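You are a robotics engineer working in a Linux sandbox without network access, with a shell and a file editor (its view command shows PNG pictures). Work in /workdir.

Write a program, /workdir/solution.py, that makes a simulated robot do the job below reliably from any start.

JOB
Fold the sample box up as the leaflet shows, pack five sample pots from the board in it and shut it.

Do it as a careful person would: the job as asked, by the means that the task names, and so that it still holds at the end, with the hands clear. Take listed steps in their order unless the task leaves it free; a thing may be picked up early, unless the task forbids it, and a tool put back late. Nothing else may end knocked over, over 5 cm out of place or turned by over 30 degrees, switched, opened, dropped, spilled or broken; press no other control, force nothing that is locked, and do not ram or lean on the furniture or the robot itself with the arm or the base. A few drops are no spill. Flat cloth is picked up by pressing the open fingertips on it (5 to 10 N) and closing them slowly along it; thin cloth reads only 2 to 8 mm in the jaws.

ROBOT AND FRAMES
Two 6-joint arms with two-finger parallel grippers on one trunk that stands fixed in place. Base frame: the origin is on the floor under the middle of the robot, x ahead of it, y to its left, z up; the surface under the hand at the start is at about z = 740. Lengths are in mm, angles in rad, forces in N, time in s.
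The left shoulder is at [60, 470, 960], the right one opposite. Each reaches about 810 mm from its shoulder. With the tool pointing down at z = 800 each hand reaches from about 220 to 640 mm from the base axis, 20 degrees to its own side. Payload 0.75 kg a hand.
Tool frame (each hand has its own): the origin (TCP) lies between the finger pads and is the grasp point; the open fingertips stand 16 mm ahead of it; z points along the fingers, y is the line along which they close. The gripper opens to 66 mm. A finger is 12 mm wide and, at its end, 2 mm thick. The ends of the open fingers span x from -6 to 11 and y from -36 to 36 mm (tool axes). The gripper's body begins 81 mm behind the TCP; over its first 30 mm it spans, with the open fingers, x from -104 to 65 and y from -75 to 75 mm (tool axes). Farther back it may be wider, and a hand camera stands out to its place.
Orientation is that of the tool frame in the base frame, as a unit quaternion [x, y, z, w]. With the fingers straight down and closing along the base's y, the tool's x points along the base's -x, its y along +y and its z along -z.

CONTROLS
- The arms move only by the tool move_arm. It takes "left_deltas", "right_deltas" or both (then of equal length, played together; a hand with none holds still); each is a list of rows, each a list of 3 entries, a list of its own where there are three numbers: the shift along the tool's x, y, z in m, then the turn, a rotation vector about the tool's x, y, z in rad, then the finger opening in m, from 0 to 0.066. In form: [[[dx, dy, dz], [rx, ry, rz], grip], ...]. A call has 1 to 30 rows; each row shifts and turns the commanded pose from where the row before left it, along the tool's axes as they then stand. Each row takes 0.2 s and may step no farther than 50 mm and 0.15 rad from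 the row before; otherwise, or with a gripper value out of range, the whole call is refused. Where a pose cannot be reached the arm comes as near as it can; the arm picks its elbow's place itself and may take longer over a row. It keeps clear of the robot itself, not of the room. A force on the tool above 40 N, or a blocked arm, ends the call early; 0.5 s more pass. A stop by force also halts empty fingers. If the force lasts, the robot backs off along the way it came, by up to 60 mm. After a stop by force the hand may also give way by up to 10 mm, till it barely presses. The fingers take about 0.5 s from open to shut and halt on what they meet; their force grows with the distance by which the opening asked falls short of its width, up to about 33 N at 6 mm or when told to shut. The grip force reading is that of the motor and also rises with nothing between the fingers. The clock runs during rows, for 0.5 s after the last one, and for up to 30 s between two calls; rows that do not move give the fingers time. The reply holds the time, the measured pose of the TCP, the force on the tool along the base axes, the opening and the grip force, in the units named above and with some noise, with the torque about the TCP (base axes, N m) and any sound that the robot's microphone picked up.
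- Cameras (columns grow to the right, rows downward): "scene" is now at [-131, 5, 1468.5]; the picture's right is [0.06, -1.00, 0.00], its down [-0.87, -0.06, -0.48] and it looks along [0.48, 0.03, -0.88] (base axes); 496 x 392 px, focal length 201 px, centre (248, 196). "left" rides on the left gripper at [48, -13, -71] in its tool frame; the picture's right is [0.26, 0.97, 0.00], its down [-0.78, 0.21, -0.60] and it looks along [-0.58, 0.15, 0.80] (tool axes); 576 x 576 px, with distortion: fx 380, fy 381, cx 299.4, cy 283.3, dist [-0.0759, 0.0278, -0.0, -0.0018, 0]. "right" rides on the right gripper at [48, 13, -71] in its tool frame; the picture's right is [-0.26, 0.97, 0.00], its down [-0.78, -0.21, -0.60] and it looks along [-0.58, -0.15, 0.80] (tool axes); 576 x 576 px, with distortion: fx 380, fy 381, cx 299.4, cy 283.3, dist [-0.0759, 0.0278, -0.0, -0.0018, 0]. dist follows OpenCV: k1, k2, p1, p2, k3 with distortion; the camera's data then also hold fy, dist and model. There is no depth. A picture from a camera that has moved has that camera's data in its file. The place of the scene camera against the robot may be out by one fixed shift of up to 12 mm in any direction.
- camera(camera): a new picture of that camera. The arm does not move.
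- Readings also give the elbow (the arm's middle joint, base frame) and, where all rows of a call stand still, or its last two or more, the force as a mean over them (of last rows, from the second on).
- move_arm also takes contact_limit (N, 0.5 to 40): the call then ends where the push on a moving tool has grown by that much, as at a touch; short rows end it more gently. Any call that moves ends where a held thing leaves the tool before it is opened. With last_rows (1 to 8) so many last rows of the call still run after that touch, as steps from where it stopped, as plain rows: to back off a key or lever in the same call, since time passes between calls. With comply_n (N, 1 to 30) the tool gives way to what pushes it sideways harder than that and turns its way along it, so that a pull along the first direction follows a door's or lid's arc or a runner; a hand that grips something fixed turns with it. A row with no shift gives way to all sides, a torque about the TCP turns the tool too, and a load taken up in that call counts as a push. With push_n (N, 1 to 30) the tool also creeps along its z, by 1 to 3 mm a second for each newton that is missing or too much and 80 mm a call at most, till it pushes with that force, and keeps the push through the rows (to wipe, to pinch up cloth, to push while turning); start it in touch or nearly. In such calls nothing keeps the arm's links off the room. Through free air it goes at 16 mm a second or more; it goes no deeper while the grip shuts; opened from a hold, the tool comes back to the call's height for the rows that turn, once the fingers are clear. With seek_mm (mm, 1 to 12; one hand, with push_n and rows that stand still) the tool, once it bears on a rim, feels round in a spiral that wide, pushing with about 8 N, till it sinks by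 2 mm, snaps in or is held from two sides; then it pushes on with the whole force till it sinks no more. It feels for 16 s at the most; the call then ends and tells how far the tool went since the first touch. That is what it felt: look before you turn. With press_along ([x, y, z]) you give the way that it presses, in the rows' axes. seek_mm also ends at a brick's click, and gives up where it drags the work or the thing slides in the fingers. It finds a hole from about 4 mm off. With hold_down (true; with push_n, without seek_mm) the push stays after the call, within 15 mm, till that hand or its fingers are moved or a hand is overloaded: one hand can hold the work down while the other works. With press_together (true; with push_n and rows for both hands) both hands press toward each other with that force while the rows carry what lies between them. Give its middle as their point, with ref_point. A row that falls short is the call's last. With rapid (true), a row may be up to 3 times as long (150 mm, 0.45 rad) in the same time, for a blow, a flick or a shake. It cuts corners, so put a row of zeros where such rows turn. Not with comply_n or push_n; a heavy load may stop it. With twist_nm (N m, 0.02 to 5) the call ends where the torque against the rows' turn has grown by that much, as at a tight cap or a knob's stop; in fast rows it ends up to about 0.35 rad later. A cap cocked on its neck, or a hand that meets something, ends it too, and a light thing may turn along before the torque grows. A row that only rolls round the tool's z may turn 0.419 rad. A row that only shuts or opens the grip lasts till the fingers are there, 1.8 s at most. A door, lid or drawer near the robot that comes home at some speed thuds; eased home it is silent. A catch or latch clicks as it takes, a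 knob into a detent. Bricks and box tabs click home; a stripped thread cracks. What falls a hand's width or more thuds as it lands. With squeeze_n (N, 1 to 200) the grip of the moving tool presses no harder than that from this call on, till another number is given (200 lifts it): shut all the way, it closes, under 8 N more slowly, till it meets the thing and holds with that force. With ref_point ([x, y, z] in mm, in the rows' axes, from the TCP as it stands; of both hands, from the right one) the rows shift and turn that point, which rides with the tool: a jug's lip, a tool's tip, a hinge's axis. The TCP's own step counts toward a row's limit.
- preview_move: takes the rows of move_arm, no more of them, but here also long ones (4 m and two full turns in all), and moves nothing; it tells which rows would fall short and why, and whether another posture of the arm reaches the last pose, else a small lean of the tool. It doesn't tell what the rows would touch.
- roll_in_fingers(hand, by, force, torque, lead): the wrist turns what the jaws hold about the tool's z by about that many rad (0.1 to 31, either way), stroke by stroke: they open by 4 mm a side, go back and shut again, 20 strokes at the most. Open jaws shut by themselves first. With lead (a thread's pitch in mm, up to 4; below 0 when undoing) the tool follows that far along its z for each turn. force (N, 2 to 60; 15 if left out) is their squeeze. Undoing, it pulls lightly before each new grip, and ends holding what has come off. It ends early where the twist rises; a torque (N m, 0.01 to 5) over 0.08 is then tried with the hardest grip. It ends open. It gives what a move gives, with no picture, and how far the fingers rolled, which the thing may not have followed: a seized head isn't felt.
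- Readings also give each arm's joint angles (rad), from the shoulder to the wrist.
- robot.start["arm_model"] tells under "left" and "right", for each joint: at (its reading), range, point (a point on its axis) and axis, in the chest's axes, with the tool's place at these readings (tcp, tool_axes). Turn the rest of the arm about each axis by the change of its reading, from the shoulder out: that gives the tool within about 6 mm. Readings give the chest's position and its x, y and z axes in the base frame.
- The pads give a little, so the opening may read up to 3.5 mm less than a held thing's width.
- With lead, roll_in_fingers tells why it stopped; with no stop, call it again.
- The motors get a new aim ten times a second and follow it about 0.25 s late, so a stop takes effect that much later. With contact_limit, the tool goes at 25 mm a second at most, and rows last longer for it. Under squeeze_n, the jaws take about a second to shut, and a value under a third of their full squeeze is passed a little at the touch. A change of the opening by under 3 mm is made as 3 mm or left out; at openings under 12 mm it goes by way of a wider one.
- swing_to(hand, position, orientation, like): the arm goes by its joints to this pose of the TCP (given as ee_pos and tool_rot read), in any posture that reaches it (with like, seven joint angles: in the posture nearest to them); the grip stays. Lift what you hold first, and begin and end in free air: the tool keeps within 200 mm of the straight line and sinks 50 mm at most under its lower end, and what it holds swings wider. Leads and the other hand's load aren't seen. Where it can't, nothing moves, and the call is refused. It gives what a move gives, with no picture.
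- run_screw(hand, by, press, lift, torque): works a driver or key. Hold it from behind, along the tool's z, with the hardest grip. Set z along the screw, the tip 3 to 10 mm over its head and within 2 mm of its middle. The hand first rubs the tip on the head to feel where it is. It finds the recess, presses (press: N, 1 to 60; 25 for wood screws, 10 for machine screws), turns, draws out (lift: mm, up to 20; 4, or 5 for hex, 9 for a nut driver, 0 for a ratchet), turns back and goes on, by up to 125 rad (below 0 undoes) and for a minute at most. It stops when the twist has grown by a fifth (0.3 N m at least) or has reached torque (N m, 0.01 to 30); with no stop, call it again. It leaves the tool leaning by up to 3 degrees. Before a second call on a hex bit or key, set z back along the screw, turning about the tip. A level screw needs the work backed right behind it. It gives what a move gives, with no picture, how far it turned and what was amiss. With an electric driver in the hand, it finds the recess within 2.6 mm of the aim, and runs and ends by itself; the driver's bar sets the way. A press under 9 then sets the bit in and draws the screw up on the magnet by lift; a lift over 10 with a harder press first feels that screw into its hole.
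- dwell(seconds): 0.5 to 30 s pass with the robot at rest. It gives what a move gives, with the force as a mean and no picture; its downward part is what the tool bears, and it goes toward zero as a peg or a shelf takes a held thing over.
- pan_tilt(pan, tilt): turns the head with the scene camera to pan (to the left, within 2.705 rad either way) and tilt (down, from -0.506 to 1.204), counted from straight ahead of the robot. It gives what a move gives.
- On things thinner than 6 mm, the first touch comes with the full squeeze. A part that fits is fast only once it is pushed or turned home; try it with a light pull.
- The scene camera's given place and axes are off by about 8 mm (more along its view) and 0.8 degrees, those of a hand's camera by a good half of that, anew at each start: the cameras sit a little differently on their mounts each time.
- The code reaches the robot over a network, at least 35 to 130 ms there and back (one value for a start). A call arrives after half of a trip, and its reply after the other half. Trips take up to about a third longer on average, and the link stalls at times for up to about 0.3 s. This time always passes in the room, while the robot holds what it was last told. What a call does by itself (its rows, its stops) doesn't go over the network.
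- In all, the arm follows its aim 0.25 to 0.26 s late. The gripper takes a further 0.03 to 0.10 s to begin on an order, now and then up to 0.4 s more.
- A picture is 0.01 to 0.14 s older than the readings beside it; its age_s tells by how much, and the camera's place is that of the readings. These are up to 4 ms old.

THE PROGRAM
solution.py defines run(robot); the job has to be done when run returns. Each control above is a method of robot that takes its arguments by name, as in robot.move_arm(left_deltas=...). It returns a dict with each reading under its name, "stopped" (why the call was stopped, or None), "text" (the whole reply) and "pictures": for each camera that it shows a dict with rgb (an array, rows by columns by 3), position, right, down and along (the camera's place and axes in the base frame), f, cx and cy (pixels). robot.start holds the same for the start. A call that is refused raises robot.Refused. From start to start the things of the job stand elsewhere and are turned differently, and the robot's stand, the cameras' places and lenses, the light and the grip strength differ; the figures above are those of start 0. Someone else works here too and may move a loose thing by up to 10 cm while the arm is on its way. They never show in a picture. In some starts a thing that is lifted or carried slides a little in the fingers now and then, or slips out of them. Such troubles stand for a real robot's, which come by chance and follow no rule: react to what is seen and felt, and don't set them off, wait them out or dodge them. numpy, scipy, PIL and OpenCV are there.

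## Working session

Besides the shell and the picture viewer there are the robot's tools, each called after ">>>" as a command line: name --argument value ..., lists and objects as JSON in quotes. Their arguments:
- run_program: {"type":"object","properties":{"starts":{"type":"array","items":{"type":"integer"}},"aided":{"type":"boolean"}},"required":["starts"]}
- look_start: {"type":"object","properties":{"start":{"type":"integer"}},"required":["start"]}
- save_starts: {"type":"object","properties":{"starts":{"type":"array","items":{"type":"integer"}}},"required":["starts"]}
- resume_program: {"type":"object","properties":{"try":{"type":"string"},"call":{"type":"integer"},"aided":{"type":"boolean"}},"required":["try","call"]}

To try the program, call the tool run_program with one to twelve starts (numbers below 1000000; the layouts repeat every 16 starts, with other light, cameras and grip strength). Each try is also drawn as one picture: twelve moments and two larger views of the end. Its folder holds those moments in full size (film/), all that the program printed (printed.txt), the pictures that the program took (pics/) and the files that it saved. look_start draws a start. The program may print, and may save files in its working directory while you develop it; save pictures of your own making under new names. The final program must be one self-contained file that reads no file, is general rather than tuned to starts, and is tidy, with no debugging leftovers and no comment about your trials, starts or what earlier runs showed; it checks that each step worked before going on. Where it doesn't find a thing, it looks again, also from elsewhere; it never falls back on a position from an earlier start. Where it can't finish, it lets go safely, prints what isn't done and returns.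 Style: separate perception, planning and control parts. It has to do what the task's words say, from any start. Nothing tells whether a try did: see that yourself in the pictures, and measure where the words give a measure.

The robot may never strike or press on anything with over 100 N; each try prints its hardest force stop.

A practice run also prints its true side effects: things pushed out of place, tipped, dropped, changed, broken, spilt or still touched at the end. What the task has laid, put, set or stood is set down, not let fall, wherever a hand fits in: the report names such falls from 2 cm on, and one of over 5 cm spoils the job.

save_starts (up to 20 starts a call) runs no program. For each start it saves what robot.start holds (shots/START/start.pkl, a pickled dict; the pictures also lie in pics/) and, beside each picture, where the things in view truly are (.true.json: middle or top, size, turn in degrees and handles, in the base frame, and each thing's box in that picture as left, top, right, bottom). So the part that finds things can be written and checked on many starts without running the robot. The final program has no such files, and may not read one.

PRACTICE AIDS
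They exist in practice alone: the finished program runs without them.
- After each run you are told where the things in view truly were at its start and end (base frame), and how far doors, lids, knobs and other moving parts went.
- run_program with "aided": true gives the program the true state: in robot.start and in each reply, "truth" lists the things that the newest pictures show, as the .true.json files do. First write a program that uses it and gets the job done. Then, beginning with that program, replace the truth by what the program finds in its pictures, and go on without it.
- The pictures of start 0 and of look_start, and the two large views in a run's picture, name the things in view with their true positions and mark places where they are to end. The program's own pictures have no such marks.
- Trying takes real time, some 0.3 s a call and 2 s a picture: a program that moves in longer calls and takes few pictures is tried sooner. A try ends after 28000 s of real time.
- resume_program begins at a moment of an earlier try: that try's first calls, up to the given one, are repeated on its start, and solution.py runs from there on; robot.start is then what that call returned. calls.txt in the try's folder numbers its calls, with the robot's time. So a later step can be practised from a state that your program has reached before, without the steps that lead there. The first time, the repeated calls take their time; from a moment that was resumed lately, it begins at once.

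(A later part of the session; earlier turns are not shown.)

```bash
cd /workdir; sed -n 1,420p src/c_plan.py
```

```text
# ======================================================================================================================
# Planning: room for the arms
# ======================================================================================================================

WRIST_REACH, BODY_MARGIN, HAND_MARGIN, FINGER_MARGIN, AMPLE = 597.0, 8.0, 14.0, 2.0, 20.0


def joint_room(hand, joints):
    """For each posture, how far it is from the ends of the arm's range, in mm at the hand."""
    ends = np.minimum(joints - JOINT_RANGE[:, 0], JOINT_RANGE[:, 1] - joints).min(-1)
    upper = np.linalg.norm(UPPER_ARM)
    bend = joints[..., 2] - np.arctan2(UPPER_ARM[0], UPPER_ARM[2])
    stretch = np.sqrt(upper ** 2 + FOREARM ** 2 + 2 * upper * FOREARM * np.cos(bend))
    return np.minimum(200 * (ends - 0.09), WRIST_REACH - stretch)


def ball_room(balls, world, touching=(), leading=()):
    """For each posture, the mm that hand and forearm have to spare, but for panels that the fingers touch or lead along."""
    clear = np.where(ON_FINGER, np.inf, balls[..., 2] - TABLE_Z - CARD)
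    for solid in world.fixtures():
        clear = np.minimum(clear, solid.distance(balls))
    near = np.full_like(clear, np.inf)
    for name, solid in [*world.box.raised_solids().items(), *enumerate(world.contents())]:
        if name not in leading:
            near = np.minimum(near, np.where(ON_FINGER & (name in touching), np.inf, solid.distance(balls)))
    clear, near = clear - BALL_RADII, near - BALL_RADII
    return np.where(ON_FINGER, 3 * (np.minimum(clear, near) - FINGER_MARGIN),
                    np.minimum(clear - BODY_MARGIN, 3 * (near - 2 * FINGER_MARGIN))).min(-1)


def room_between(balls, others):
    """For each posture of one arm, the mm to spare from all the postures of the other."""
    gaps = cdist(balls.reshape(-1, 3), others.reshape(-1, 3)) - np.tile(BALL_RADII, others[..., 0, 0].size)
    return (gaps.min(-1).reshape(balls.shape[:-1]) - BALL_RADII).min(-1) - HAND_MARGIN


def park_joints(hand):
    waist = 40.0 if hand == 'left' else 0.0
    return solve_arm(hand, SHOULDER[hand] + vectors(200 * cosd(waist), 200 * sind(waist), 80), hand_rot(waist + 90))


def plan_travel(hand, start, goal, gap, world, others, laden=False):
    """Joint angles along a free way between two postures, lifting the arm as far as needed."""
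    def spare(joints):
        arm = Arm(hand, joints)
        balls = arm.balls(gap)
        rooms = [ball_room(balls, world), room_between(balls, others)]
        if laden:
            solids = [TABLE, *world.fixtures(), *world.box.solids().values()]
            rooms += [solid.distance(arm.tcp + arm.rot @ PADS) - 1.5 * POT_RADIUS for solid in solids]
        return np.min(rooms, axis=0)

    def lifted(joints, by):
        return joints - by * np.eye(6)[1]

    needed, park = min(6.0, spare(np.array([start, goal])).min() - 1), park_joints(hand)
    lifts = sorted(itertools.product((0, 0.12, 0.25, 0.4, 0.6), repeat=2), key=sum)
    routes = [[lifted(start, a), lifted(goal, b)] for a, b in lifts]
    routes += [[lifted(start, a), np.r_[start[0], park[1:3], start[3:]], np.r_[goal[0], park[1:3], goal[3:]], lifted(goal, b)]
               for a, b in lifts]
    for route in routes:
        if spare(polyline([start, *route, goal], 0.06)).min() >= needed:
            return polyline([start, *route, goal], 0.17)[1:]
    raise Trouble(f'there is no free way for the {hand} arm')


def leaning(hand, points, lean, roll):
    """Fingers down, the wrist leaning toward the arm's shoulder."""
    x, y, _ = np.moveaxis(SHOULDER[hand] - points, -1, 0)
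    return hand_rot(np.degrees(np.arctan2(y, x)), lean) @ turn(2, roll)


def plan_view(hand, seat, points, distance, world, others, near, taken=()):
    """A posture in which the hand's camera sees most of these points, from another side than in the views already taken."""
    target = points.mean(0)
    lean, roll, factor = grid(np.arange(-30, 46, 7.5), np.arange(-180, 180, 15.0), [0.8, 1.0, 1.25]).T
    rots = leaning(hand, target, lean, roll)
    along = rots @ seat.rot[:, 2]
    tcps = target - along * (distance * factor)[:, None] - rots @ seat.origin
    joints = solve_arm(hand, tcps, rots)
    rays = unit((points - tcps[:, None]) @ rots - seat.origin)
    fingers = hand_balls(FULL_GAP)[BALL_SIDES != 0] - seat.origin
    hidden = ((fingers ** 2).sum(-1) - (rays @ fingers.T) ** 2 < (HAND_BALLS[BALL_SIDES != 0, 3] + 3) ** 2).any(-1)
    seen = ~hidden & (np.abs(rays @ seat.rot[:, :2]).max(-1) < 0.7 * rays @ seat.rot[:, 2])
    merit = (80 * seen.mean(-1) - 60 * np.hypot(along[:, 0], along[:, 1]) ** 2 - 50 * np.abs(factor - 1)
             - 4 * np.abs(joints - near).max(-1))
    for view in taken:
        merit += 25 * np.minimum(np.linalg.norm(rots[:, :, 0] - view.carrier().rot[:, 0], axis=-1), 1.4)
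    reachable = np.flatnonzero(joint_room(hand, joints) > 5)
    balls = Arm(hand, joints[reachable]).balls(FULL_GAP)
    free = reachable[(ball_room(balls, world) > 12) & (room_between(balls, others) > 10)
                     & (balls[..., 2].min(-1) > TABLE_Z + 70)]
    return joints[free[np.argmax(merit[free])]] if len(free) else None


# ======================================================================================================================
# Planning: the strokes of each step, in the frame of the box
# ======================================================================================================================

@dataclass(eq=False)
class Way:
    """One way to do a step: named strokes, the panels that the fingers touch, and the panel angles passed through."""
    strokes: dict
    touching: tuple = ()
    stages: tuple = ({},)
    held_on: tuple = ()
    cost: float = 0.0
    frame: Frame = field(default_factory=lambda: Frame.flat(0, 0, 0))
    leading: tuple = ()
    partners: tuple = ()
    lifts: tuple = ()

    def __post_init__(self):
        self.outline = sum((s[np.unique(np.linspace(0, len(s) - 1, 4).astype(int))] for s in self.strokes.values()),
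                           next(iter(self.strokes.values()))[0]).placed(self.frame)


@dataclass
class Plan:
    """A way and the hand that takes it; for the other hand, a pose that holds the box down or a plan of its own."""
    way: Way
    hand: str
    merit: float
    hold: Stroke = None
    partner: 'Plan' = None


def on_flap(radius, angle, inward=0.0):
    """In the frame of a crease, a point of its flap."""
    return vectors(-radius * cosd(angle) + inward * sind(angle), 0, CARD / 2 + radius * sind(angle) + inward * cosd(angle))


def level_tilt(gap, clear=0.0):
    """The tilt at which one finger stands on the card and the other is so far off the table."""
    return -np.degrees(np.arcsin((CARD - clear) / gap))


def seating(flip, lean, beyond=6.0, behind=5.0):
    """One finger comes down on the table beyond a flap's edge, and the hand rocks onto the other, behind the crease."""
    outer = vectors(behind - FULL_GAP, 0, 0)
    rots = hand_rot(0, level_tilt(FULL_GAP) + np.array([-SEAT_ROCK, 0, SEAT_ROCK, SEAT_ROCK]), lean, flip)
    above = np.r_[vectors(-beyond, 0, [75, 45, 22, 12, 7]), ramp([-beyond, 0, 7], 7 * Z, 4)]
    return {'descend': Stroke.of_tip(outer + above, rots[0], FULL_GAP, -flip),
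            'outer seat': Stroke.of_tip(outer, rots[0], FULL_GAP, -flip),
            'inner seat': Stroke.of_tip(vectors(behind, 0, CARD), rots[1:], FULL_GAP, flip, force=-SEAT_PUSH * Z)}


def pumping(length, starts, flip, lean, behind=5.0):
    """The outer finger takes the flap by its edge, and the hand rocks on the inner one to lift it.

    The flap keeps a part of each lift, so that the next one, from the next of these angles, takes it higher."""
    push, strokes = -20 * Z, {}
    for number, start in enumerate(starts):
        anchor = vectors(2 if number else behind, 0, CARD)
        to_edge = on_flap(length, start + np.r_[np.linspace(0, 2.1, 8), 2.8, 4, ramp(4, PUMP, 4)], -CARD / 2) - anchor
        slopes, width = np.degrees(np.arctan2(to_edge[:, 2], -to_edge[:, 0])), np.linalg.norm(to_edge, axis=1)
        tilts = slopes - slopes[0] + level_tilt(width[0], TIP_CLEAR + start / 15)
        gaps = width * cosd(slopes - tilts)
        closing = np.r_[FULL_GAP, ramp(FULL_GAP, gaps[0], 5), [gaps[0]] * 3]
        opening = np.minimum(gaps[-1] + 3 + 5 * np.arange(9), FULL_GAP)
        strokes[f'pinch {number}'] = Stroke.of_tip(
            anchor, hand_rot(0, level_tilt(closing, TIP_CLEAR + start / 15), lean, flip), closing, flip,
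            np.where(closing > gaps[0], closing, gaps[0] - OVERCLOSE), push)
        rock = Stroke.of_tip(anchor, hand_rot(0, tilts[1:], lean, flip), gaps[1:], flip, gaps[1:] - OVERCLOSE, push)
        ease = Stroke.of_tip(anchor, hand_rot(0, np.linspace(tilts[-1], 2, 9), lean, flip), opening, flip)
        strokes.update({f'rock {number}': rock, f'ease {number}': (rock[[-1, -1]] + ease).pushing(LIGHT_PUSH)})
    return strokes


def forking(length, flip, lean):
    """From the end of the prising, one finger goes under the lifted flap, the other comes down on it, and they shut."""
    tilt, gap, depth = -30.0, 34.0, 20.0
    upward, across = vectors(sind(tilt), 0, cosd(tilt)), vectors(cosd(tilt), 0, -sind(tilt))
    beside = on_flap(length, 19, -CARD / 2) - 3 * across
    under = beside - upward * (beside[2] - 3) / upward[2]
    share, rot = np.linspace(0, 1, 9)[1:], hand_rot(0, tilt, lean, flip)
    fork = Stroke.of_tip(np.linspace(vectors(4 - FULL_GAP, 0, 9), under, 9)[1:],
                         hand_rot(0, 4 + (tilt - 4) * share, lean, flip), FULL_GAP + (gap - FULL_GAP) * share ** 2, -flip)
    inner = on_flap(length - depth, np.array([28, 28, 39, 50, 60, 60, 60]), CARD / 2)
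    meet = Stroke.of_tip(np.linspace(under + across * gap, inner[0], 6)[1:-1], rot, np.linspace(gap, 14, 6)[1:-1], flip)
    shut = Stroke.of_tip(inner, rot, [14, 14, 10, 6, CARD, CARD, CARD], flip, [14, 14, 10, 6, 0, 0, 0])
    return {'fork': fork, 'shut': meet + shut}, length - depth


def swinging(radius, start, end, flip, lean, gap=0.0):
    angles = ramp(start, end, 6)
    return Stroke.of_tip(on_flap(radius, angles), hand_rot(0, angles - 90, lean, flip), gap)


def creasing(start, behind, points, overclose, flip, lean):
    """With a standing flap between the fingers, one goes down behind it and the other presses it over by these points."""
    anchor, push = vectors(behind, 0, CARD), -18 * Z
    over = Stroke.of_tip(anchor + 10 * Z, hand_rot(0, 3, lean, flip), FULL_GAP, flip)
    to_flap = np.r_[vectors([-64], 0, [3]), points - anchor]
    gaps = np.linalg.norm(to_flap, axis=1)
    crease = Stroke.of_tip(anchor, hand_rot(0, np.degrees(np.arctan2(to_flap[:, 2], -to_flap[:, 0])), lean, flip), gaps, flip,
                           gaps - overclose, push)
    part = Stroke.of_tip(np.linspace(start, anchor + 10 * Z, 7)[1:], hand_rot(0, np.linspace(-15, 3, 7)[1:], lean, flip),
                         np.minimum(np.linspace(0, 80, 7)[1:], FULL_GAP), flip)
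    return {'part': part, 'anchor': over.shifted(-10 * Z), 'crease': crease,
            'leave': replace(crease, grip=gaps + 4)[np.r_[-1, len(gaps) - 1:0:-2]].pushing(LIGHT_PUSH) + over + over.onward(70 * Z, 20)}


SEAT_ROCK, SEAT_PUSH, SEAT_LEVER, TIP_CLEAR = 2.2, 12.0, 56.0, 0.4
PUMP, OVERCLOSE, SWING, EAR_PEAK, LIGHT_PUSH = 43.0, 11.0, 128.0, 147.0, -10 * Z
FLAP_PEAKS = {'left side': 158.0, 'right side': 158.0, 'left lid wing': 172.0,
              'right lid wing': 172.0, 'lid flap': 116.0}
FLAP_LIFTS, HEM_LIFTS, HEM_TILT = (0, 17), (0, 10, 18, 24, 28, 31, 33, 35), 40.0
LEANS = (0, -12, 12, -24, 24)


def rest_angle(peak):
    """Where a crease springs back to."""
    return 0.65 * (peak - 11)


@functools.cache
def flap_ways(name):
    """Ways to fold a flap while its parent lies flat."""
    panel, peak, ways = PANELS[name], FLAP_PEAKS[name], []
    angles, swing = ramp(70, peak, 8), min(peak, SWING)
    points = np.r_[vectors([-14], 0, [17]), on_flap(np.linspace(24, 30, len(angles)), angles, -CARD / 2)]
    for along, flip, lean in itertools.product((0, -22, 22), (1, -1), LEANS):
        fork, radius = forking(panel.length, flip, lean)
        strokes = {**seating(flip, lean), **pumping(panel.length, FLAP_LIFTS, flip, lean), **fork,
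                   'fold': swinging(radius, 60, swing, flip, lean), 'return': swinging(radius, swing, rest_angle(swing), flip, lean)}
        if peak > swing:
            strokes.update(creasing(on_flap(radius, rest_angle(swing)), 46, points, 0, flip, lean))
        else:
            opened = strokes['return'][[-1] * 3].opened(34)
            strokes['leave'] = opened + opened.onward(-60 * opened.rot[0, :, 2], 20)
        ways.append(Way(strokes, (name,), ({name: 60}, {name: swing}), (), abs(along) / 8 + abs(lean) / 3,
                        panel.frame @ Frame.flat(0, along, 0), lifts=FLAP_LIFTS))
    return tuple(ways)


def hemming(flip, lean):
    """The fingers close in on the narrow wall top and take it along as the hand tilts, a little farther each time.

    They shut fully only once the wall top is too steep for the inner one to slide up on it."""
    def anchored(tilts, gaps, grips, newtons):
        return Stroke.of_tip(vectors(3, 0, CARD), hand_rot(0, tilts, lean, flip), gaps, flip, grips, -newtons * Z)

    def hem(start, end, steep):
        tilts = ramp(start, end, 3)
        return anchored(tilts, 7, 4.0 * (tilts < steep), 18)

    gaps, opening = np.r_[ramp(38, 7, 4), 7, 7, 7], np.linspace(12, 24, 9)
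    above = anchored(-6, 24, 24, 0).shifted(8 * Z)
    return {'close': anchored(1, gaps, np.where(gaps > 7, gaps, 4), 20), 'first hem': hem(1, 34, 20),
            'first ease': anchored(np.linspace(34, -6, 9), opening - 3, opening, 10),
            'shut': anchored(-6, [20, 16, 12, 8, 8, 8], [20, 16, 12, 8, 4, 4], 18), 'hem': hem(-6, HEM_TILT, 5),
            'ease': anchored(np.linspace(HEM_TILT, -6, 9), opening - 3, opening, 10),
            'leave': above + above.opened(40).shifted(5 * X).onward(70 * Z, 20)}


@functools.cache
def hem_ways():
    """Ways to crease the wall top and the inner wall while the front wall lies flat."""
    ways, flap, behind = [], ('wall top', 'inner wall'), 7.0
    length = sum(PANELS[name].length for name in flap)
    for along, flip, lean in itertools.product((0, -15, 15), (1, -1), LEANS[:3]):
        strokes = {**seating(flip, lean, behind=behind), **pumping(length, HEM_LIFTS, flip, lean, behind), **hemming(flip, lean)}
        ways.append(Way(strokes, flap, ({'wall top': 60}, {'wall top': 130}), (), abs(along) / 8 + abs(lean) / 3,
                        PANELS['wall top'].frame @ Frame.flat(0, along, 0), lifts=HEM_LIFTS))
    return tuple(ways)


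@functools.cache
def ear_ways(name):
    """One finger stands inside the ear, and the other comes round it from outside and takes the ear along.

    The first sweep keeps the finger flat on the ear, so that it cannot push the side wall over and jam the ear."""
    ear, side = PANELS[name], PANELS[PANELS[name].parent]
    outward, onward = -side.frame.rot[:, 0], -ear.frame.rot[:, 0]
    corner, push = vectors(side.crease[0], ear.crease[1], CARD), -16 * Z

    def beside_ear(radius, angle, clear):
        radius, angle, clear = (np.reshape(value, (-1, 1)) for value in (radius, angle, clear))
        return (corner + radius * (cosd(angle) * onward - sind(angle) * outward)
                + clear * (sind(angle) * onward + cosd(angle) * outward))

    def sweeping(radius, start, end, least, flip):
        angles = np.r_[[start] * 3, ramp(start, end, 7)]
        anchor = beside_ear(radius, end, -CARD / 2)[0]
        outer = beside_ear(np.maximum(radius * cosd(end - angles), least), angles, np.r_[28, 20, 13, np.linspace(7, 0, len(angles) - 3)])
        x, y, _ = (anchor - outer).T
        gaps = np.minimum(np.hypot(x, y), FULL_GAP)
        return Stroke.of_tip(anchor, hand_rot(np.degrees(np.arctan2(y, x)), np.interp(gaps, [5, 40], [0, 4]), 0, flip), gaps, flip)

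    ways = []
    for flip in (1, -1):
        sweeps = [sweeping(*sweep, flip) for sweep in EAR_SWEEPS]
        strokes = {'descend': sweeps[0][[0] * 3].shifted(vectors(0, 0, [75, 45, 15]))}
        for number, (sweep, onward_sweep) in enumerate(zip(sweeps, sweeps[1:] + [None])):
            back = sweep[[-1, -1, -2, -3, -4, -5, -6, -8, -10, 1, 0, 0]].pushing(LIGHT_PUSH)
            if onward_sweep:
                above = Stroke.of_tip(np.linspace(sweep.tip[0], onward_sweep.tip[0], 5) + 10 * Z, Slerp([0, 4], Rotation.from_matrix(
                    [sweep.rot[0], onward_sweep.rot[0]]))(range(5)).as_matrix(), FULL_GAP, flip)
            else:
                above = back.onward(70 * Z, 18).pushing(0)
            strokes.update({f'anchor {number}': sweep[0], f'return {number}': back + above,
                            f'sweep {number}': (sweep + replace(sweep[[-1] * 2], grip=np.zeros(2))).pushing(push)})
        ways.append(Way(strokes, (name, ear.parent), tuple({name: angle} for angle in (0, 60, EAR_PEAK))))
    return tuple(ways)


EAR_SWEEPS = ((47, 0, 56, 26), (40, 26, 110, 30), (50, 58, EAR_PEAK, 30))
FRONT = ('front wall', 'wall top', 'inner wall', 'left front ear', 'right front ear')
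SIDES = ('left side', 'right side')
LID = ('back wall', 'lid', 'left lid wing', 'right lid wing', 'lid flap')
ROLLED = dict.fromkeys(FRONT + SIDES, 90.0)
RIDGE = 53.5


def rolling(flip, lean):
    """The outer finger stands the front wall up, the inner one takes the inner wall down, and both squeeze it home."""
    angles = np.r_[14, 22, ramp(22, 90, 6)]
    tilts = np.interp(angles, [20, 60], [2, 20])
    ridge = on_flap(RIDGE, angles, -CARD / 2)
    outer = ridge - np.interp(angles, [14, 90], [8, 14])[:, None] * vectors(sind(tilts), 0, cosd(tilts))
    stand = Stroke.of_tip(outer, hand_rot(0, tilts, lean, flip), FULL_GAP, -flip, force=np.outer(angles / 90, 5 * X))
    tilts = ramp(20, -30, 6)
    rear = Stroke.of_tip(vectors(-CARD / 2 - 14 * sind(np.maximum(tilts, 0)), 0, np.linspace(43, 45, len(tilts))),
                         hand_rot(0, tilts, lean, flip), FULL_GAP, -flip, force=3 * X)

    def outside(heights, tilts, gaps, grips, inward, down):
        return Stroke.of_tip(vectors(-CARD / 2, 0, heights), hand_rot(0, tilts, lean, flip), gaps, -flip, grips,
                             vectors(inward, 0, np.negative(down)))

    gaps, tilts, heights, down = polyline([(FULL_GAP, -30, 45, 0), (35, -30, 45, 0), (35, -3, 44, 4), (36, 2, 30, 5), (36, 2, 9, 3)], 4).T
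    closing = np.r_[ramp(36, 10, 2), 10, 10, 10]
    opened = outside(12, [4, 2, 0], 34, 34, 0, 0)
    return {'stand': stand, 'rear': rear, 'roll': outside(heights, tilts, gaps, gaps, 3, down),
            'squeeze': outside(9, np.interp(closing, [10, 26], [-1, 2]), closing, np.minimum(closing, 2 * closing - 26), 3, 3),
            'shear': outside(9, np.r_[ramp(-2, 7, 1.5), 7, 7], 10, 0, 3, 6),
            'regrip': outside(9, [6, 3, 0, -3, -3, -3, -3, -3], [14] * 4 + [10] * 4, [14] * 4 + [0] * 4, 0, 0),
            'leave': opened + opened.onward(70 * Z, 20)}


@functools.cache
def front_ways():
    """Ways to lift the front wall by the ridge that the folded inner wall makes, and to roll it over the ears."""
    ways = []
    for along, flip, lean in itertools.product((0, -15, 15), (1, -1), LEANS[:3]):
        strokes = {**seating(flip, lean, 14), **pumping(RIDGE - 3, FLAP_LIFTS, flip, lean), **rolling(flip, lean)}
        ways.append(Way(strokes, FRONT, ({}, {'front wall': 35}, ROLLED), LID[:-1], abs(along) / 8 + abs(lean) / 3,
                        PANELS['front wall'].frame @ Frame.flat(0, along, 0), FRONT, lifts=FLAP_LIFTS))
    return tuple(ways)


@functools.cache
def wall_ways(name, angle=80.0):
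    """Ways to take hold of a side wall that stands at about this angle, and to leave it upright."""
    ways = []
    for along, flip, lean in itertools.product((0, -30, 30), (1, -1), (0, -20, 20)):
        descend = Stroke.of_tip(on_flap(30, angle) + vectors(0, 0, [60, 35, 15, 0]), hand_rot(0, angle - 90, lean, flip), 40)
        upright = swinging(30, angle, 90 if angle == 90 else 97, flip, lean)
        opened = upright[[-1] * 3].opened(34)
        strokes = {'descend': descend, 'hold': descend[[-1] * 4].opened(0),
                   'leave': upright + upright[[-1] * 3] + opened + opened.onward(60 * Z, 20)}
        ways.append(Way(strokes, (name,), cost=abs(along) / 8 + abs(lean) / 3, frame=PANELS[name].frame @ Frame.flat(0, along, 0)))
    return tuple(ways)


@functools.cache
def drag_ways():
    """Ways to drag the flat blank with a fingertip."""
    ways = []
    for heading, y in itertools.product(range(0, 360, 45), (30, 60)):
        descend = Stroke.of_tip(vectors(0, y, CARD + np.array([70, 40, 20, 10])), hand_rot(heading))
        ways.append(Way({'descend': descend, 'hold': descend[-1].shifted(-10 * Z), 'leave': descend[::-1]}))
    return tuple(ways)


def grip_ways(box):
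    """Ways to move the box: by a side wall if one stands."""
    angle = 90.0 if box.angles['front wall'] > 50 else 80.0
    return sum((wall_ways(name, angle) for name in SIDES if box.angles[name] > 50), ()) or drag_ways()


def on_lid(wall, lid):
    """The frame that takes points of the flat lid to where they are at these angles of back wall and lid."""
    return PANELS['back wall'].folded(wall) @ PANELS['lid'].folded(lid)


@functools.cache
def back_ways():
    """Ways to raise the back wall by a wing of the lid, which swivels between the fingertips."""
    def holding(side, flip, angles, leans):
        pivots = [on_lid(min(angle, 90), max(angle - 90, 0)).out([side * PANELS['lid'].outline[0, 0], 210, 30]) for angle in angles]
        return Stroke.of_pads(np.array(pivots), hand_rot(180, 0, leans, flip))

    ways, angles = [], np.r_[0, ramp(0, 102, 4)]
    for side, flip, leans in itertools.product((1, -1), (1, -1), ((0, 40), (20, 46), (-20, 40))):
        rise = holding(side, flip, angles, np.interp(angles, angles[[0, -1]], leans))
        sink = rise[::-1][:int((angles > BACK_REST).sum())]
        opened = sink[[-1] * 3].opened(34)
        strokes = {'descend': rise[[0] * 4].opened(40).shifted(np.outer([-70, -45, -20, 0], rise.rot[0, :, 2])),
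                   'hold': rise[[0] * 4], 'rise': rise[1:], 'sink': sink,
                   'leave': opened + opened.onward(-60 * opened.rot[0, :, 2], 20)}
        ways.append(Way(strokes, (), ({}, {'back wall': 45}, {'back wall': 90, 'lid': 12}), FRONT[:3], abs(leans[0]) / 10, leading=LID))
    return tuple(ways)


def lid_top(slope, along):
    """A point on the outside of the lid, so far from its hinge, while the back wall stands."""
    return vectors(0, 74 - along * cosd(slope) + CARD / 2 * sind(slope), 50.7 + along * sind(slope) + CARD / 2 * cosd(slope))


@functools.cache
def tuck_ways():
    """Ways for the hand in front: it keeps the box from sliding, then takes the lid by its edge and tucks the flap in."""
    ways = []
    for (tilt, gap, inmost), flip, lean in itertools.product(((-25, 35, 104), (-15, 40, 97)), (1, -1), (0, -15, 15, -28, 28)):
        def fork(points, tilts=tilt):
            return Stroke.of_tip(points, hand_rot(90, tilts, lean, flip), gap, flip)
```

```bash
cd /workdir; sed -n 421,800p src/c_plan.py
```

```text
        edge = inmost + 26
        around = polyline([(0, -84, 38), (0, -102, 60), (0, -100, 125), lid_top(32, edge) + 20 * Z, lid_top(32, edge)], 12)
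        pressed = fork(lid_top(np.array([7, 5, 3.5, 2, 1, 0.5]), 128))
        strokes = {'descend': fork(polyline([(0, -92, 110), (0, -86, 38), (0, -77, 36)], 15), -38),
                   'take': fork(around, np.interp(range(len(around)), [3, 9], [-38, tilt])) + fork(lid_top(ramp(32, 25, 2), edge)),
                   'push': fork(lid_top(np.linspace(25, 21, 9), np.linspace(edge, inmost, 9))),
                   'tuck': fork(lid_top(ramp(21, 13, 2), inmost + np.array([0, 0, 1, 2]))),
                   'slip': fork(lid_top(np.linspace(12.5, 9, 6), np.linspace(inmost + 6, 128, 6))),
                   'press': pressed, 'leave': pressed.onward(20 * Z, 4) + pressed.shifted(20 * Z).onward(60 * Z, 20)}
        ways.append(Way(strokes, FRONT, ({'back wall': 90, 'lid': 65},), cost=abs(lean) / 5, leading=LID))
    return tuple(ways)


@functools.cache
def lid_ways():
    """Ways for the hand behind: one finger sweeps back wall and lid over, and the other ends as a stop behind the wall."""
    ways, walls, slopes = [], ramp(40, 90, 5), ramp(90, 32, 4)
    rising = np.r_[vectors(0, [235, 225, 210], [100, 102, 105]), vectors(0, 74 + 170 * cosd(walls), CARD / 2 + 170 * sind(walls))]
    points = np.r_[rising, lid_top(slopes, np.interp(slopes, [32, 60, 90], [56, 110, 121]))]
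    tilts = np.r_[np.full(len(rising), 20), np.interp(slopes, [32, 60], [36, 20])]
    gaps = np.r_[np.linspace(20, FULL_GAP, len(rising)), np.full(len(slopes), FULL_GAP)]
    behind = vectors(0, [79, 76, 74, 73.5], 40)
    _, across, up = (lid_top(32, 54) - behind).T
    for flip, lean in itertools.product((1, -1), (0, -15, 15, -28, 28)):
        sweep = Stroke.of_tip(points, hand_rot(90, tilts, lean, flip), gaps, -flip)
        stop = Stroke.of_tip(behind, hand_rot(90, np.degrees(np.arctan2(up, -across)), lean, flip), np.hypot(across, up), flip)
        strokes = {'descend': sweep[[0] * 5].shifted(vectors(0, 0, np.linspace(100, 0, 5))), 'sweep': sweep + stop,
                   'leave': stop.onward(12 * Y, 4) + stop.shifted(12 * Y).onward(70 * Z, 18)}
        ways.append(Way(strokes, (), ({}, {'back wall': 90}, SHUT), cost=abs(lean) / 5, leading=LID, partners=tuck_ways()))
    return tuple(ways)


SHUT = dict.fromkeys(LID, 90.0)
BACK_REST = 50.0
HOLD_SPOTS = {'back wall': grid([-80, 0, 80], [105], [CARD]), 'lid': grid([-80, 0, 80], [150, 195, 240], [CARD]),
              'left lid wing': grid([-116], [175, 220], [CARD]), 'right lid wing': grid([116], [175, 220], [CARD]),
              'wall top': grid([-80, -40, 0, 40, 80], [-70.5], [52.4])}


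def hold_spots(way):
    return np.concatenate([spots for name, spots in HOLD_SPOTS.items() if name in way.held_on])


def plan_hold(hand, world, way, others):
    """The best pose in which a hand can press the box on the table while the other hand takes its way."""
    spots = hold_spots(way)
    spot, lean, roll = grid(np.arange(len(spots)), [0, 15, 30, 42], [0, 45, 90, 135, 180, -135, -90, -45]).T
    points = world.box.frame.out(spots[spot.astype(int)])
    poses = Stroke.of_tip(points, leaning(hand, points, lean, roll))
    joints = solve_arm(hand, poses.tcp, poses.rot)
    spare, cost = joint_room(hand, joints), lean / 8 + np.linalg.norm(spots, axis=1)[spot.astype(int)] / 40 + np.abs(joints[:, 5])
    for stage in (*way.stages, None):
        left = np.flatnonzero(spare >= 0)
        if not len(left):
            return None, -np.inf
        balls = Arm(hand, joints[left]).balls(0.0)
        spare[left] = np.minimum(spare[left], room_between(balls, others) if stage is None else ball_room(balls, world.bent(stage), way.held_on))
    best = np.argmax(np.where(spare >= 0, np.minimum(spare, AMPLE) - cost, -np.inf))
    return (poses[int(best)], spare[best]) if spare[best] >= 0 else (None, -np.inf)


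def rim_room(world, stages):
    """The mm that the moving panels have to spare from the other things while they pass through these stages."""
    rim = np.concatenate([world.box.bent(stage).rim(25, stage) for stage in stages])
    rim = rim[rim[:, 2] > TABLE_Z + 2 * CARD]
    return min(solid.distance(rim).min() for solid in world.fixtures()) - BODY_MARGIN if len(rim) else np.inf


def partner_room(plan, world, others):
    """The mm that the hand with this plan has to spare, from the other arm as well."""
    if plan is None:
        return -np.inf
    path = plan.way.outline.placed(world.box.frame)
    balls = Arm(plan.hand, solve_arm(plan.hand, path.tcp, path.rot)).balls(path.gap)
    return min(plan.merit + plan.way.cost, room_between(balls, others).min() + HAND_MARGIN / 2)


def choose(ways, world, enough=np.inf, hands=HANDS):
    """The best plan that these ways offer where the box now is, or the first with enough room; None if there is none."""
    ranked, box_room = [], rim_room(world, ways[0].stages)
    for way, hand in itertools.product(ways, hands) if box_room >= 0 else ():
        path = way.outline.placed(world.box.frame)
        joints = solve_arm(hand, path.tcp, path.rot)
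        spare = min(joint_room(hand, joints).min(), box_room, AMPLE, *-3 * TABLE.distance(path.tip[path.tip[:, 2] < TABLE_Z + 5]))
        if spare >= 0 and np.abs(np.diff(joints, axis=0)).max() < np.pi:
            ranked.append((spare - way.cost, spare, way, hand, joints))
    best, partners = None, {}
    for merit, spare, way, hand, joints in sorted(ranked, key=lambda entry: -entry[0]):
        if best and (best.merit >= merit or best.merit + best.way.cost >= enough):
            break
        balls, hold = Arm(hand, joints).balls(way.outline.gap), None
        spare = min(spare, *(ball_room(balls, world.bent(stage), way.touching, way.leading).min() for stage in way.stages))
        if way.held_on and spare >= 0:
            hold, hold_room = plan_hold(OTHER[hand], world, way, balls)
            spare = min(spare, hold_room)
        if way.partners and spare >= 0:
            if hand not in partners:
                partners[hand] = choose(way.partners, world, enough, [OTHER[hand]])
            spare = min(spare, partner_room(partners[hand], world, Arm(hand, joints[-5]).balls(FULL_GAP)))
        if spare >= 0 and (not best or spare - way.cost > best.merit):
            best = Plan(way, hand, spare - way.cost, hold, partners.get(hand))
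    return best


# ======================================================================================================================
# Planning: where the box has to stand for a step, and how it gets there
# ======================================================================================================================

MAP_CORNER, MAP_CELL, MAP_SIZE = np.array([-150.0, -700.0]), 5.0, np.array([250, 350])
YAW_TO_MM, PASSING_ROOM, GOOD_ROOM, HOLDER_REACH, FAR_AWAY = 3.0, 14.0, 8.0, 700.0, (5000, 0, 0)
REACH_RADII, REACH_YAWS = np.arange(100, 900, 20.0), np.arange(-180, 181, 7.5)


def thinned(points, spacing):
    """One low and one high point, at most, of each square of this size."""
    return points[np.unique(np.c_[np.round(points[:, :2] / spacing), points[:, 2] > 20], axis=0, return_index=True)[1]]


class Floor:
    """Where on the table the box has room in its present shape, and the shortest ways to there."""

    def __init__(self, world, may_turn):
        cells = MAP_CORNER + MAP_CELL * grid(*map(np.arange, MAP_SIZE))
        layers = [np.min([solid.distance(vectors(*cells.T, TABLE_Z + height)) for solid in world.fixtures()], axis=0)
                  for height in (2, 40)]
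        self.map = np.reshape(layers, (2, *MAP_SIZE))
        self.rim = thinned(world.box.frame.into(world.box.rim(20)), 14)
        here, self.step = world.box.place, 15.0 if may_turn else 6.0
        axes = [now + self.step * np.arange(min(0, np.ceil((low - now) / self.step)), max(0, (high - now) // self.step) + 1)
                for now, (low, high) in zip(here, [(280, 660), (-150, 600)])]
        axes.append(here[2] + np.arange(0, 360 if may_turn else 1, self.step / YAW_TO_MM))
        self.places = grid(*axes)
        self.start = int(np.argmin(np.linalg.norm(self.places - here, axis=1)))
        self.room, overhang = self.survey(self.rim, self.places)
        toll = (1 + np.maximum(PASSING_ROOM - self.room, 0) / 2 + np.maximum(30 - self.room, 0) / 30 + overhang / 100
                + np.maximum(GOOD_ROOM - reach_at(grip_ways(world.box), self.places), 0))
        self.lengths, self.before = dijkstra(self.link(list(map(len, axes)), toll), directed=False, indices=self.start,
                                             return_predecessors=True)

    def work_room(self, box, way, places):
        """For each place, a guess at the room that the raised panels and the hand leave in a step."""
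        rim = box.frame.into(np.concatenate([box.bent(stage).rim(25, stage) for stage in way.stages]))
        wrists = way.outline.tcp - 90 * way.outline.rot[..., 2]
        return np.minimum(self.survey(thinned(rim[rim[:, 2] > 20], 20), places)[0] - BODY_MARGIN,
                          self.survey(thinned(wrists, 30), places)[0] - 35)

    def survey(self, rim, places):
        """For each place, the mm between points of the box and the other things, and how far they overhang the table."""
        rooms, overhangs = [], []
        for some in np.array_split(places, len(places) // 4000 + 1):
            points = rim[:, :2] @ np.swapaxes(turn(2, some[:, 2])[:, :2, :2], 1, 2) + some[:, None, :2]
            cells = np.clip(np.round((points - MAP_CORNER) / MAP_CELL).astype(int), 0, MAP_SIZE - 1)
            rooms.append(self.map[(rim[:, 2] > 20).astype(int), cells[..., 0], cells[..., 1]].min(-1, initial=99))
            overhangs.append((np.abs(points - TABLE.frame.origin[:2]) - TABLE.half[:2]).max((1, 2), initial=0))
        return np.concatenate(rooms), np.concatenate(overhangs)

    def link(self, shape, toll):
        free, nodes = self.room >= min(self.room[self.start] - 2, 1), np.arange(len(toll)).reshape(shape)
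        pairs = [(nodes[1:], nodes[:-1], 1), (nodes[:, 1:], nodes[:, :-1], 1), (nodes[1:, 1:], nodes[:-1, :-1], 1.4),
                 (nodes[1:, :-1], nodes[:-1, 1:], 1.4), (nodes, np.roll(nodes, 1, axis=2), 1)]
        one, other, length = (np.concatenate([np.broadcast_to(pair[i], pair[0].shape).ravel() for pair in pairs]) for i in range(3))
        kept = free[one] & free[other]
        return coo_matrix(((self.step * length * (toll[one] + toll[other]) / 2)[kept], (one[kept], other[kept])), (len(toll),) * 2)

    def path_to(self, node):
        """Places from where the box is to one of the places, in as few straight legs as leave it the room."""
        nodes = [node]
        while nodes[0] != self.start:
            nodes.insert(0, self.before[nodes[0]])
        corners, scale = self.places[nodes], np.array([1, 1, YAW_TO_MM])
        corners[:, 2] = np.unwrap(corners[:, 2], period=360)
        path, first = [corners[:1]], 0
        while first < len(nodes) - 1:
            for last in range(len(nodes) - 1, first, -1):
                leg = ramp(corners[first] * scale, corners[last] * scale, 12) / scale
                if self.survey(self.rim, leg)[0].min() >= min(self.room[nodes[first:last + 1]].min(), PASSING_ROOM) - 1:
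                    break
            path.append(leg)
            first = last
        return np.concatenate(path)


@functools.cache
def reach_table(ways):
    """The room that an arm has in the best of these ways, by distance and yaw of the box as seen from its shoulder."""
    places = grid(SHOULDER['left'][0] + REACH_RADII, SHOULDER['left'][1:2], REACH_YAWS)
    rots, origins = turn(2, places[:, 2:]), vectors(places[:, :1], places[:, 1:2], TABLE_Z)
    best = np.full(len(places), -40.0)
    for way in sorted(ways, key=lambda way: way.cost):
        marks, chosen = np.c_[way.outline.tcp, 200 * way.outline.rot.reshape(-1, 9)], [0]
        for _ in range(6):
            chosen.append(np.argmax(cdist(marks, marks[chosen]).min(-1)))
        poses, open_ = way.outline[sorted(chosen)], best < AMPLE - way.cost
        joints = solve_arm('left', rotate(rots[open_], poses.tcp) + origins[open_], rots[open_] @ poses.rot)
        spare = np.where(np.ptp(joints[..., 3:], axis=1).max(-1) < 3.6, joint_room('left', joints).min(-1), -40)
        best[open_] = np.maximum(best[open_], np.minimum(spare, 2 * AMPLE) - way.cost)
    return best.reshape(len(REACH_RADII), -1)


def reach_at(ways, places, hands=HANDS):
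    """A quick guess at the merit of the best plan for each of many places of the box."""
    best = np.full(len(places), -np.inf)
    for hand in hands:
        x, y = (places[:, :2] - SHOULDER[hand][:2]).T
        at = [(np.hypot(x, y) - REACH_RADII[0]) / np.diff(REACH_RADII)[0],
              (wrap(places[:, 2] - np.degrees(np.arctan2(y, x))) - REACH_YAWS[0]) / np.diff(REACH_YAWS)[0]]
        merit = map_coordinates(reach_table(ways), at, order=1, mode='nearest')
        if ways[0].held_on:
            spots = hold_spots(ways[0])[:, :2] @ np.swapaxes(turn(2, places[:, 2])[:, :2, :2], 1, 2) + places[:, None, :2]
            merit = np.minimum(merit, HOLDER_REACH - np.linalg.norm(spots - SHOULDER[OTHER[hand]][:2], axis=-1).min(-1))
        if ways[0].partners:
            merit = np.minimum(merit, reach_at(ways[0].partners, places, [OTHER[hand]]))
        best = np.maximum(best, merit)
    return best


def plan_station(world, agenda, tries=60):
    """A path to the place from which most of the coming steps can be done. The agenda lists groups of steps in order."""
    def worth(merits):
        total, onward, merits = 0.0, True, iter(merits)
        for group in agenda:
            group = np.array([next(merits) for _ in group])
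            total = total + onward * (np.clip(group / GOOD_ROOM, 0, 1) * (1 + np.clip(group, 0, AMPLE) / 100)).sum(0)
            onward = onward & (group >= GOOD_ROOM).all(0)
        return total

    floor, steps = Floor(world, bool(world.box.raised_solids())), sum(agenda, [])
    nodes = np.flatnonzero(np.isfinite(floor.lengths))
    places, tolls = floor.places[nodes], floor.lengths[nodes] / 1500 + np.maximum(1 - floor.room[nodes] / PASSING_ROOM, 0)
    guesses, stages = [], itertools.accumulate((step.result for step in steps), Box.bent, initial=world.box)
    for step, box in zip(steps, stages):
        guesses.append(np.minimum(reach_at(step.ways, places), floor.work_room(box, step.ways[0], places)))
    guesses = np.array(guesses)
    hopes, best, best_worth = np.where(worth(guesses) > 0, worth(guesses) - tolls, -np.inf), None, -np.inf
    for attempt in range(tries):
        at = np.argmax(hopes)
        if hopes[at] <= best_worth + attempt / tries:
            break
        merits, there = np.full(len(steps), -1.0), world.at(places[at])
        for number, step in enumerate(steps):
            hoped = np.r_[merits[:number], guesses[number:, at]]
            if worth(hoped) > worth(np.r_[merits[:number], -1, hoped[number + 1:]]):
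                plan = choose(step.ways, there, AMPLE - 5)
                merits[number] = max(plan.merit, 0.5) if plan else -1
            there = there.bent(step.result)
        if worth(merits) > 0 and worth(merits) - tolls[at] > best_worth:
            best, best_worth = nodes[at], worth(merits) - tolls[at]
        apart = np.hypot(np.linalg.norm(places[:, :2] - places[at, :2], axis=1), YAW_TO_MM * wrap(places[:, 2] - places[at, 2]))
        hopes -= (hopes[at] - worth(merits) + tolls[at]) * np.exp(-(apart / 70) ** 2)
        hopes[apart < 25] = -np.inf
    return None if best is None else floor.path_to(best)


def plan_slide(world, path):
    """The hold with which the box can be moved farthest along a path, and the part of the path that it allows."""
    best, rots = (1, np.inf, None), turn(2, path[:, 2])
    for way, hand in itertools.product(grip_ways(world.box), HANDS):
        held = way.strokes['hold'][-1].placed(way.frame)
        joints = solve_arm(hand, rotate(rots, held.tcp) + vectors(*path[:, :2].T, TABLE_Z), rots @ held.rot)
        spare = np.where(np.abs(np.diff(joints, axis=0, prepend=joints[:1])).max(-1) < 0.6, joint_room(hand, joints), -1)
        if spare[:2].min() < 0 or not choose([way], world.at(path[0]), hands=[hand]):
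            continue
        spare = np.minimum(spare, ball_room(Arm(hand, joints).balls(34.0), world.at(FAR_AWAY)))
        for count in range(np.argmax(np.r_[spare, -1] < 0), 1, -1):
            merit = min(spare[:count].min(), AMPLE) - way.cost
            if (count, merit) > best[:2] and choose([way], world.at(path[count - 1]), hands=[hand]):
                best = (count, merit, Plan(way, hand, merit))
    return best[2], path[:best[0]]


@dataclass
class Step:
    """A step of the folding: its panels, the angles at which it leaves them, and the least that will do."""
    name: str
    kind: str
    panels: tuple
    result: dict
    least: tuple

    @property
    def ways(self):
        for_panel = {'flap': flap_ways, 'ear': ear_ways, 'wall': wall_ways}
        if self.kind in for_panel:
            return for_panel[self.kind](self.panels[0])
        return {'hem': hem_ways, 'front': front_ways, 'back': back_ways, 'lid': lid_ways}[self.kind]()

    def holds(self, box):
        return all(box.angles[name] >= least for name, least in zip(self.panels, self.least))


def flap_step(name, angle):
    return Step(name, 'flap', (name,), {name: angle}, (angle - 15,))


FOLDING = [[flap_step(name, 86.0) for name in SIDES],
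           [Step(name, 'ear', (name,), {name: 85.0, PANELS[name].parent: 80.0}, (76,)) for name in PANELS if 'ear' in name],
           [Step('wall top', 'hem', ('wall top',), {'wall top': 52.0, 'inner wall': 38.0}, (40,))],
           [Step(f'{name} upright', 'wall', (name,), {name: 85.0}, (78,)) for name in SIDES],
           [Step('front wall', 'front', ('front wall',), ROLLED, (80,))],
           [flap_step('left lid wing', 100.0), flap_step('right lid wing', 100.0), flap_step('lid flap', 66.0)],
           [Step('back wall', 'back', ('back wall', 'lid'), {'back wall': 41.0, 'lid': 2.0}, (30,))]]
CLOSING = [[Step('lid', 'lid', ('back wall', 'lid', 'lid flap'), SHUT, (80, 80))]]


# ======================================================================================================================
# Planning: the pots
# ======================================================================================================================

POT_SPOTS = np.array([(-52, 27), (52, 27), (0, 0), (-52, -27), (52, -27)], float)
GRIP_HEADINGS, GRIP_LEANS = np.arange(-180, 180, 15.0), np.array([0.0, -12, 12, -24, 24, -34, 34])
GRIP_HEIGHT, HOVER, RELEASE_GAP = 18.0, 80.0, 49.0


@dataclass
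class Carry:
    """A hand, the feet of a pot before and after it is carried, and the poses of the hand as seen from each."""
    hand: str
    start: np.ndarray
    goal: np.ndarray
    pick: Stroke
    place: Stroke
    merit: float


def pot_grips(gap):
    headings, leans = grid(GRIP_HEADINGS, GRIP_LEANS).T
    return Stroke.of_pads(GRIP_HEIGHT * Z, hand_rot(headings, 0, leans), gap)


def rate_grips(hand, foot, gap, world):
    """The merit of each grip on a pot that stands here, by heading and lean."""
    grips = pot_grips(gap).shifted(foot)
    joints = solve_arm(hand, grips.tcp + np.linspace(0, HOVER, 3)[:, None, None] * Z, grips.rot)
    spare = np.where(np.ptp(joints, axis=0).max(-1) < 1, joint_room(hand, joints).min(0), -1)
    reached = spare >= 0
    if reached.any():
        spare[reached] = np.minimum(spare[reached], ball_room(Arm(hand, joints[:, reached]).balls(gap), world).min(0))
    merit = np.where(spare >= 0, np.minimum(spare, AMPLE) - np.abs(joints[0, :, 5]), -np.inf)
    return merit.reshape(len(GRIP_HEADINGS), -1) - np.abs(GRIP_LEANS) / 4


def plan_carry(hand, world, start, goal):
    """The pot keeps upright if the hand leans alike at both ends."""
    world = world.without(start)
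    picks, places = rate_grips(hand, start, FULL_GAP, world), rate_grips(hand, goal, RELEASE_GAP, world)
    merits = np.minimum(picks.max(0), places.max(0))
    lean = int(np.argmax(merits))
    pick, place = (int(np.argmax(rated[:, lean])) * len(GRIP_LEANS) + lean for rated in (picks, places))
    return Carry(hand, start, goal, pot_grips(FULL_GAP)[pick], pot_grips(RELEASE_GAP)[place], merits[lean])


def plan_packing(world):
    """The next carry: of a pot into the box, or else to a free place where the arm nearer to the box can take it over."""
    def distance(hand, point):
        return np.linalg.norm(point[:2] - SHOULDER[hand][:2])

    free = [world.box.frame.out([*spot, CARD]) for spot in POT_SPOTS
            if all(np.linalg.norm(spot - taken) > 2 * POT_RADIUS + 3 for taken in world.packed)]
    near, far = sorted(HANDS, key=lambda hand: distance(hand, world.box.frame.origin))
    pots, fallback = sorted(world.pots, key=lambda pot: distance(near, pot)), []
    for hand, pot in itertools.product((near, far), pots):
        for goal in sorted(free, key=lambda goal: -distance(OTHER[hand], goal)):
            fallback.append(plan_carry(hand, world, pot, goal))
            if fallback[-1].merit >= GOOD_ROOM:
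                return fallback[-1]
    solids = [*world.fixtures()[2:], *world.box.solids().values()]
    stops = [world.foot(x, y) for x, y in grid(np.arange(270, 600, 25.0), np.arange(-200, 250, 25.0))]
    stops = [stop for stop in stops if min(solid.distance(stop + 10 * Z) for solid in solids) > 2.6 * POT_RADIUS
             and np.ptp([world.foot(*stop[:2] + 1.3 * POT_RADIUS * way)[2] for way in grid((-1, 1), (-1, 1))]) == 0]
    for stop in sorted(stops, key=lambda stop: max(distance(hand, stop) for hand in HANDS))[:12] if pots else ():
        onward = max((plan_carry(near, world, stop, goal).merit for goal in free), default=-np.inf)
        relay = plan_carry(far, world, pots[0], stop)
        fallback.append(replace(relay, merit=min(relay.merit, onward)))
        if fallback[-1].merit >= GOOD_ROOM:
            break
    best = max(fallback, key=lambda carry: carry.merit, default=None)
    return best if best and np.isfinite(best.merit) else None
```

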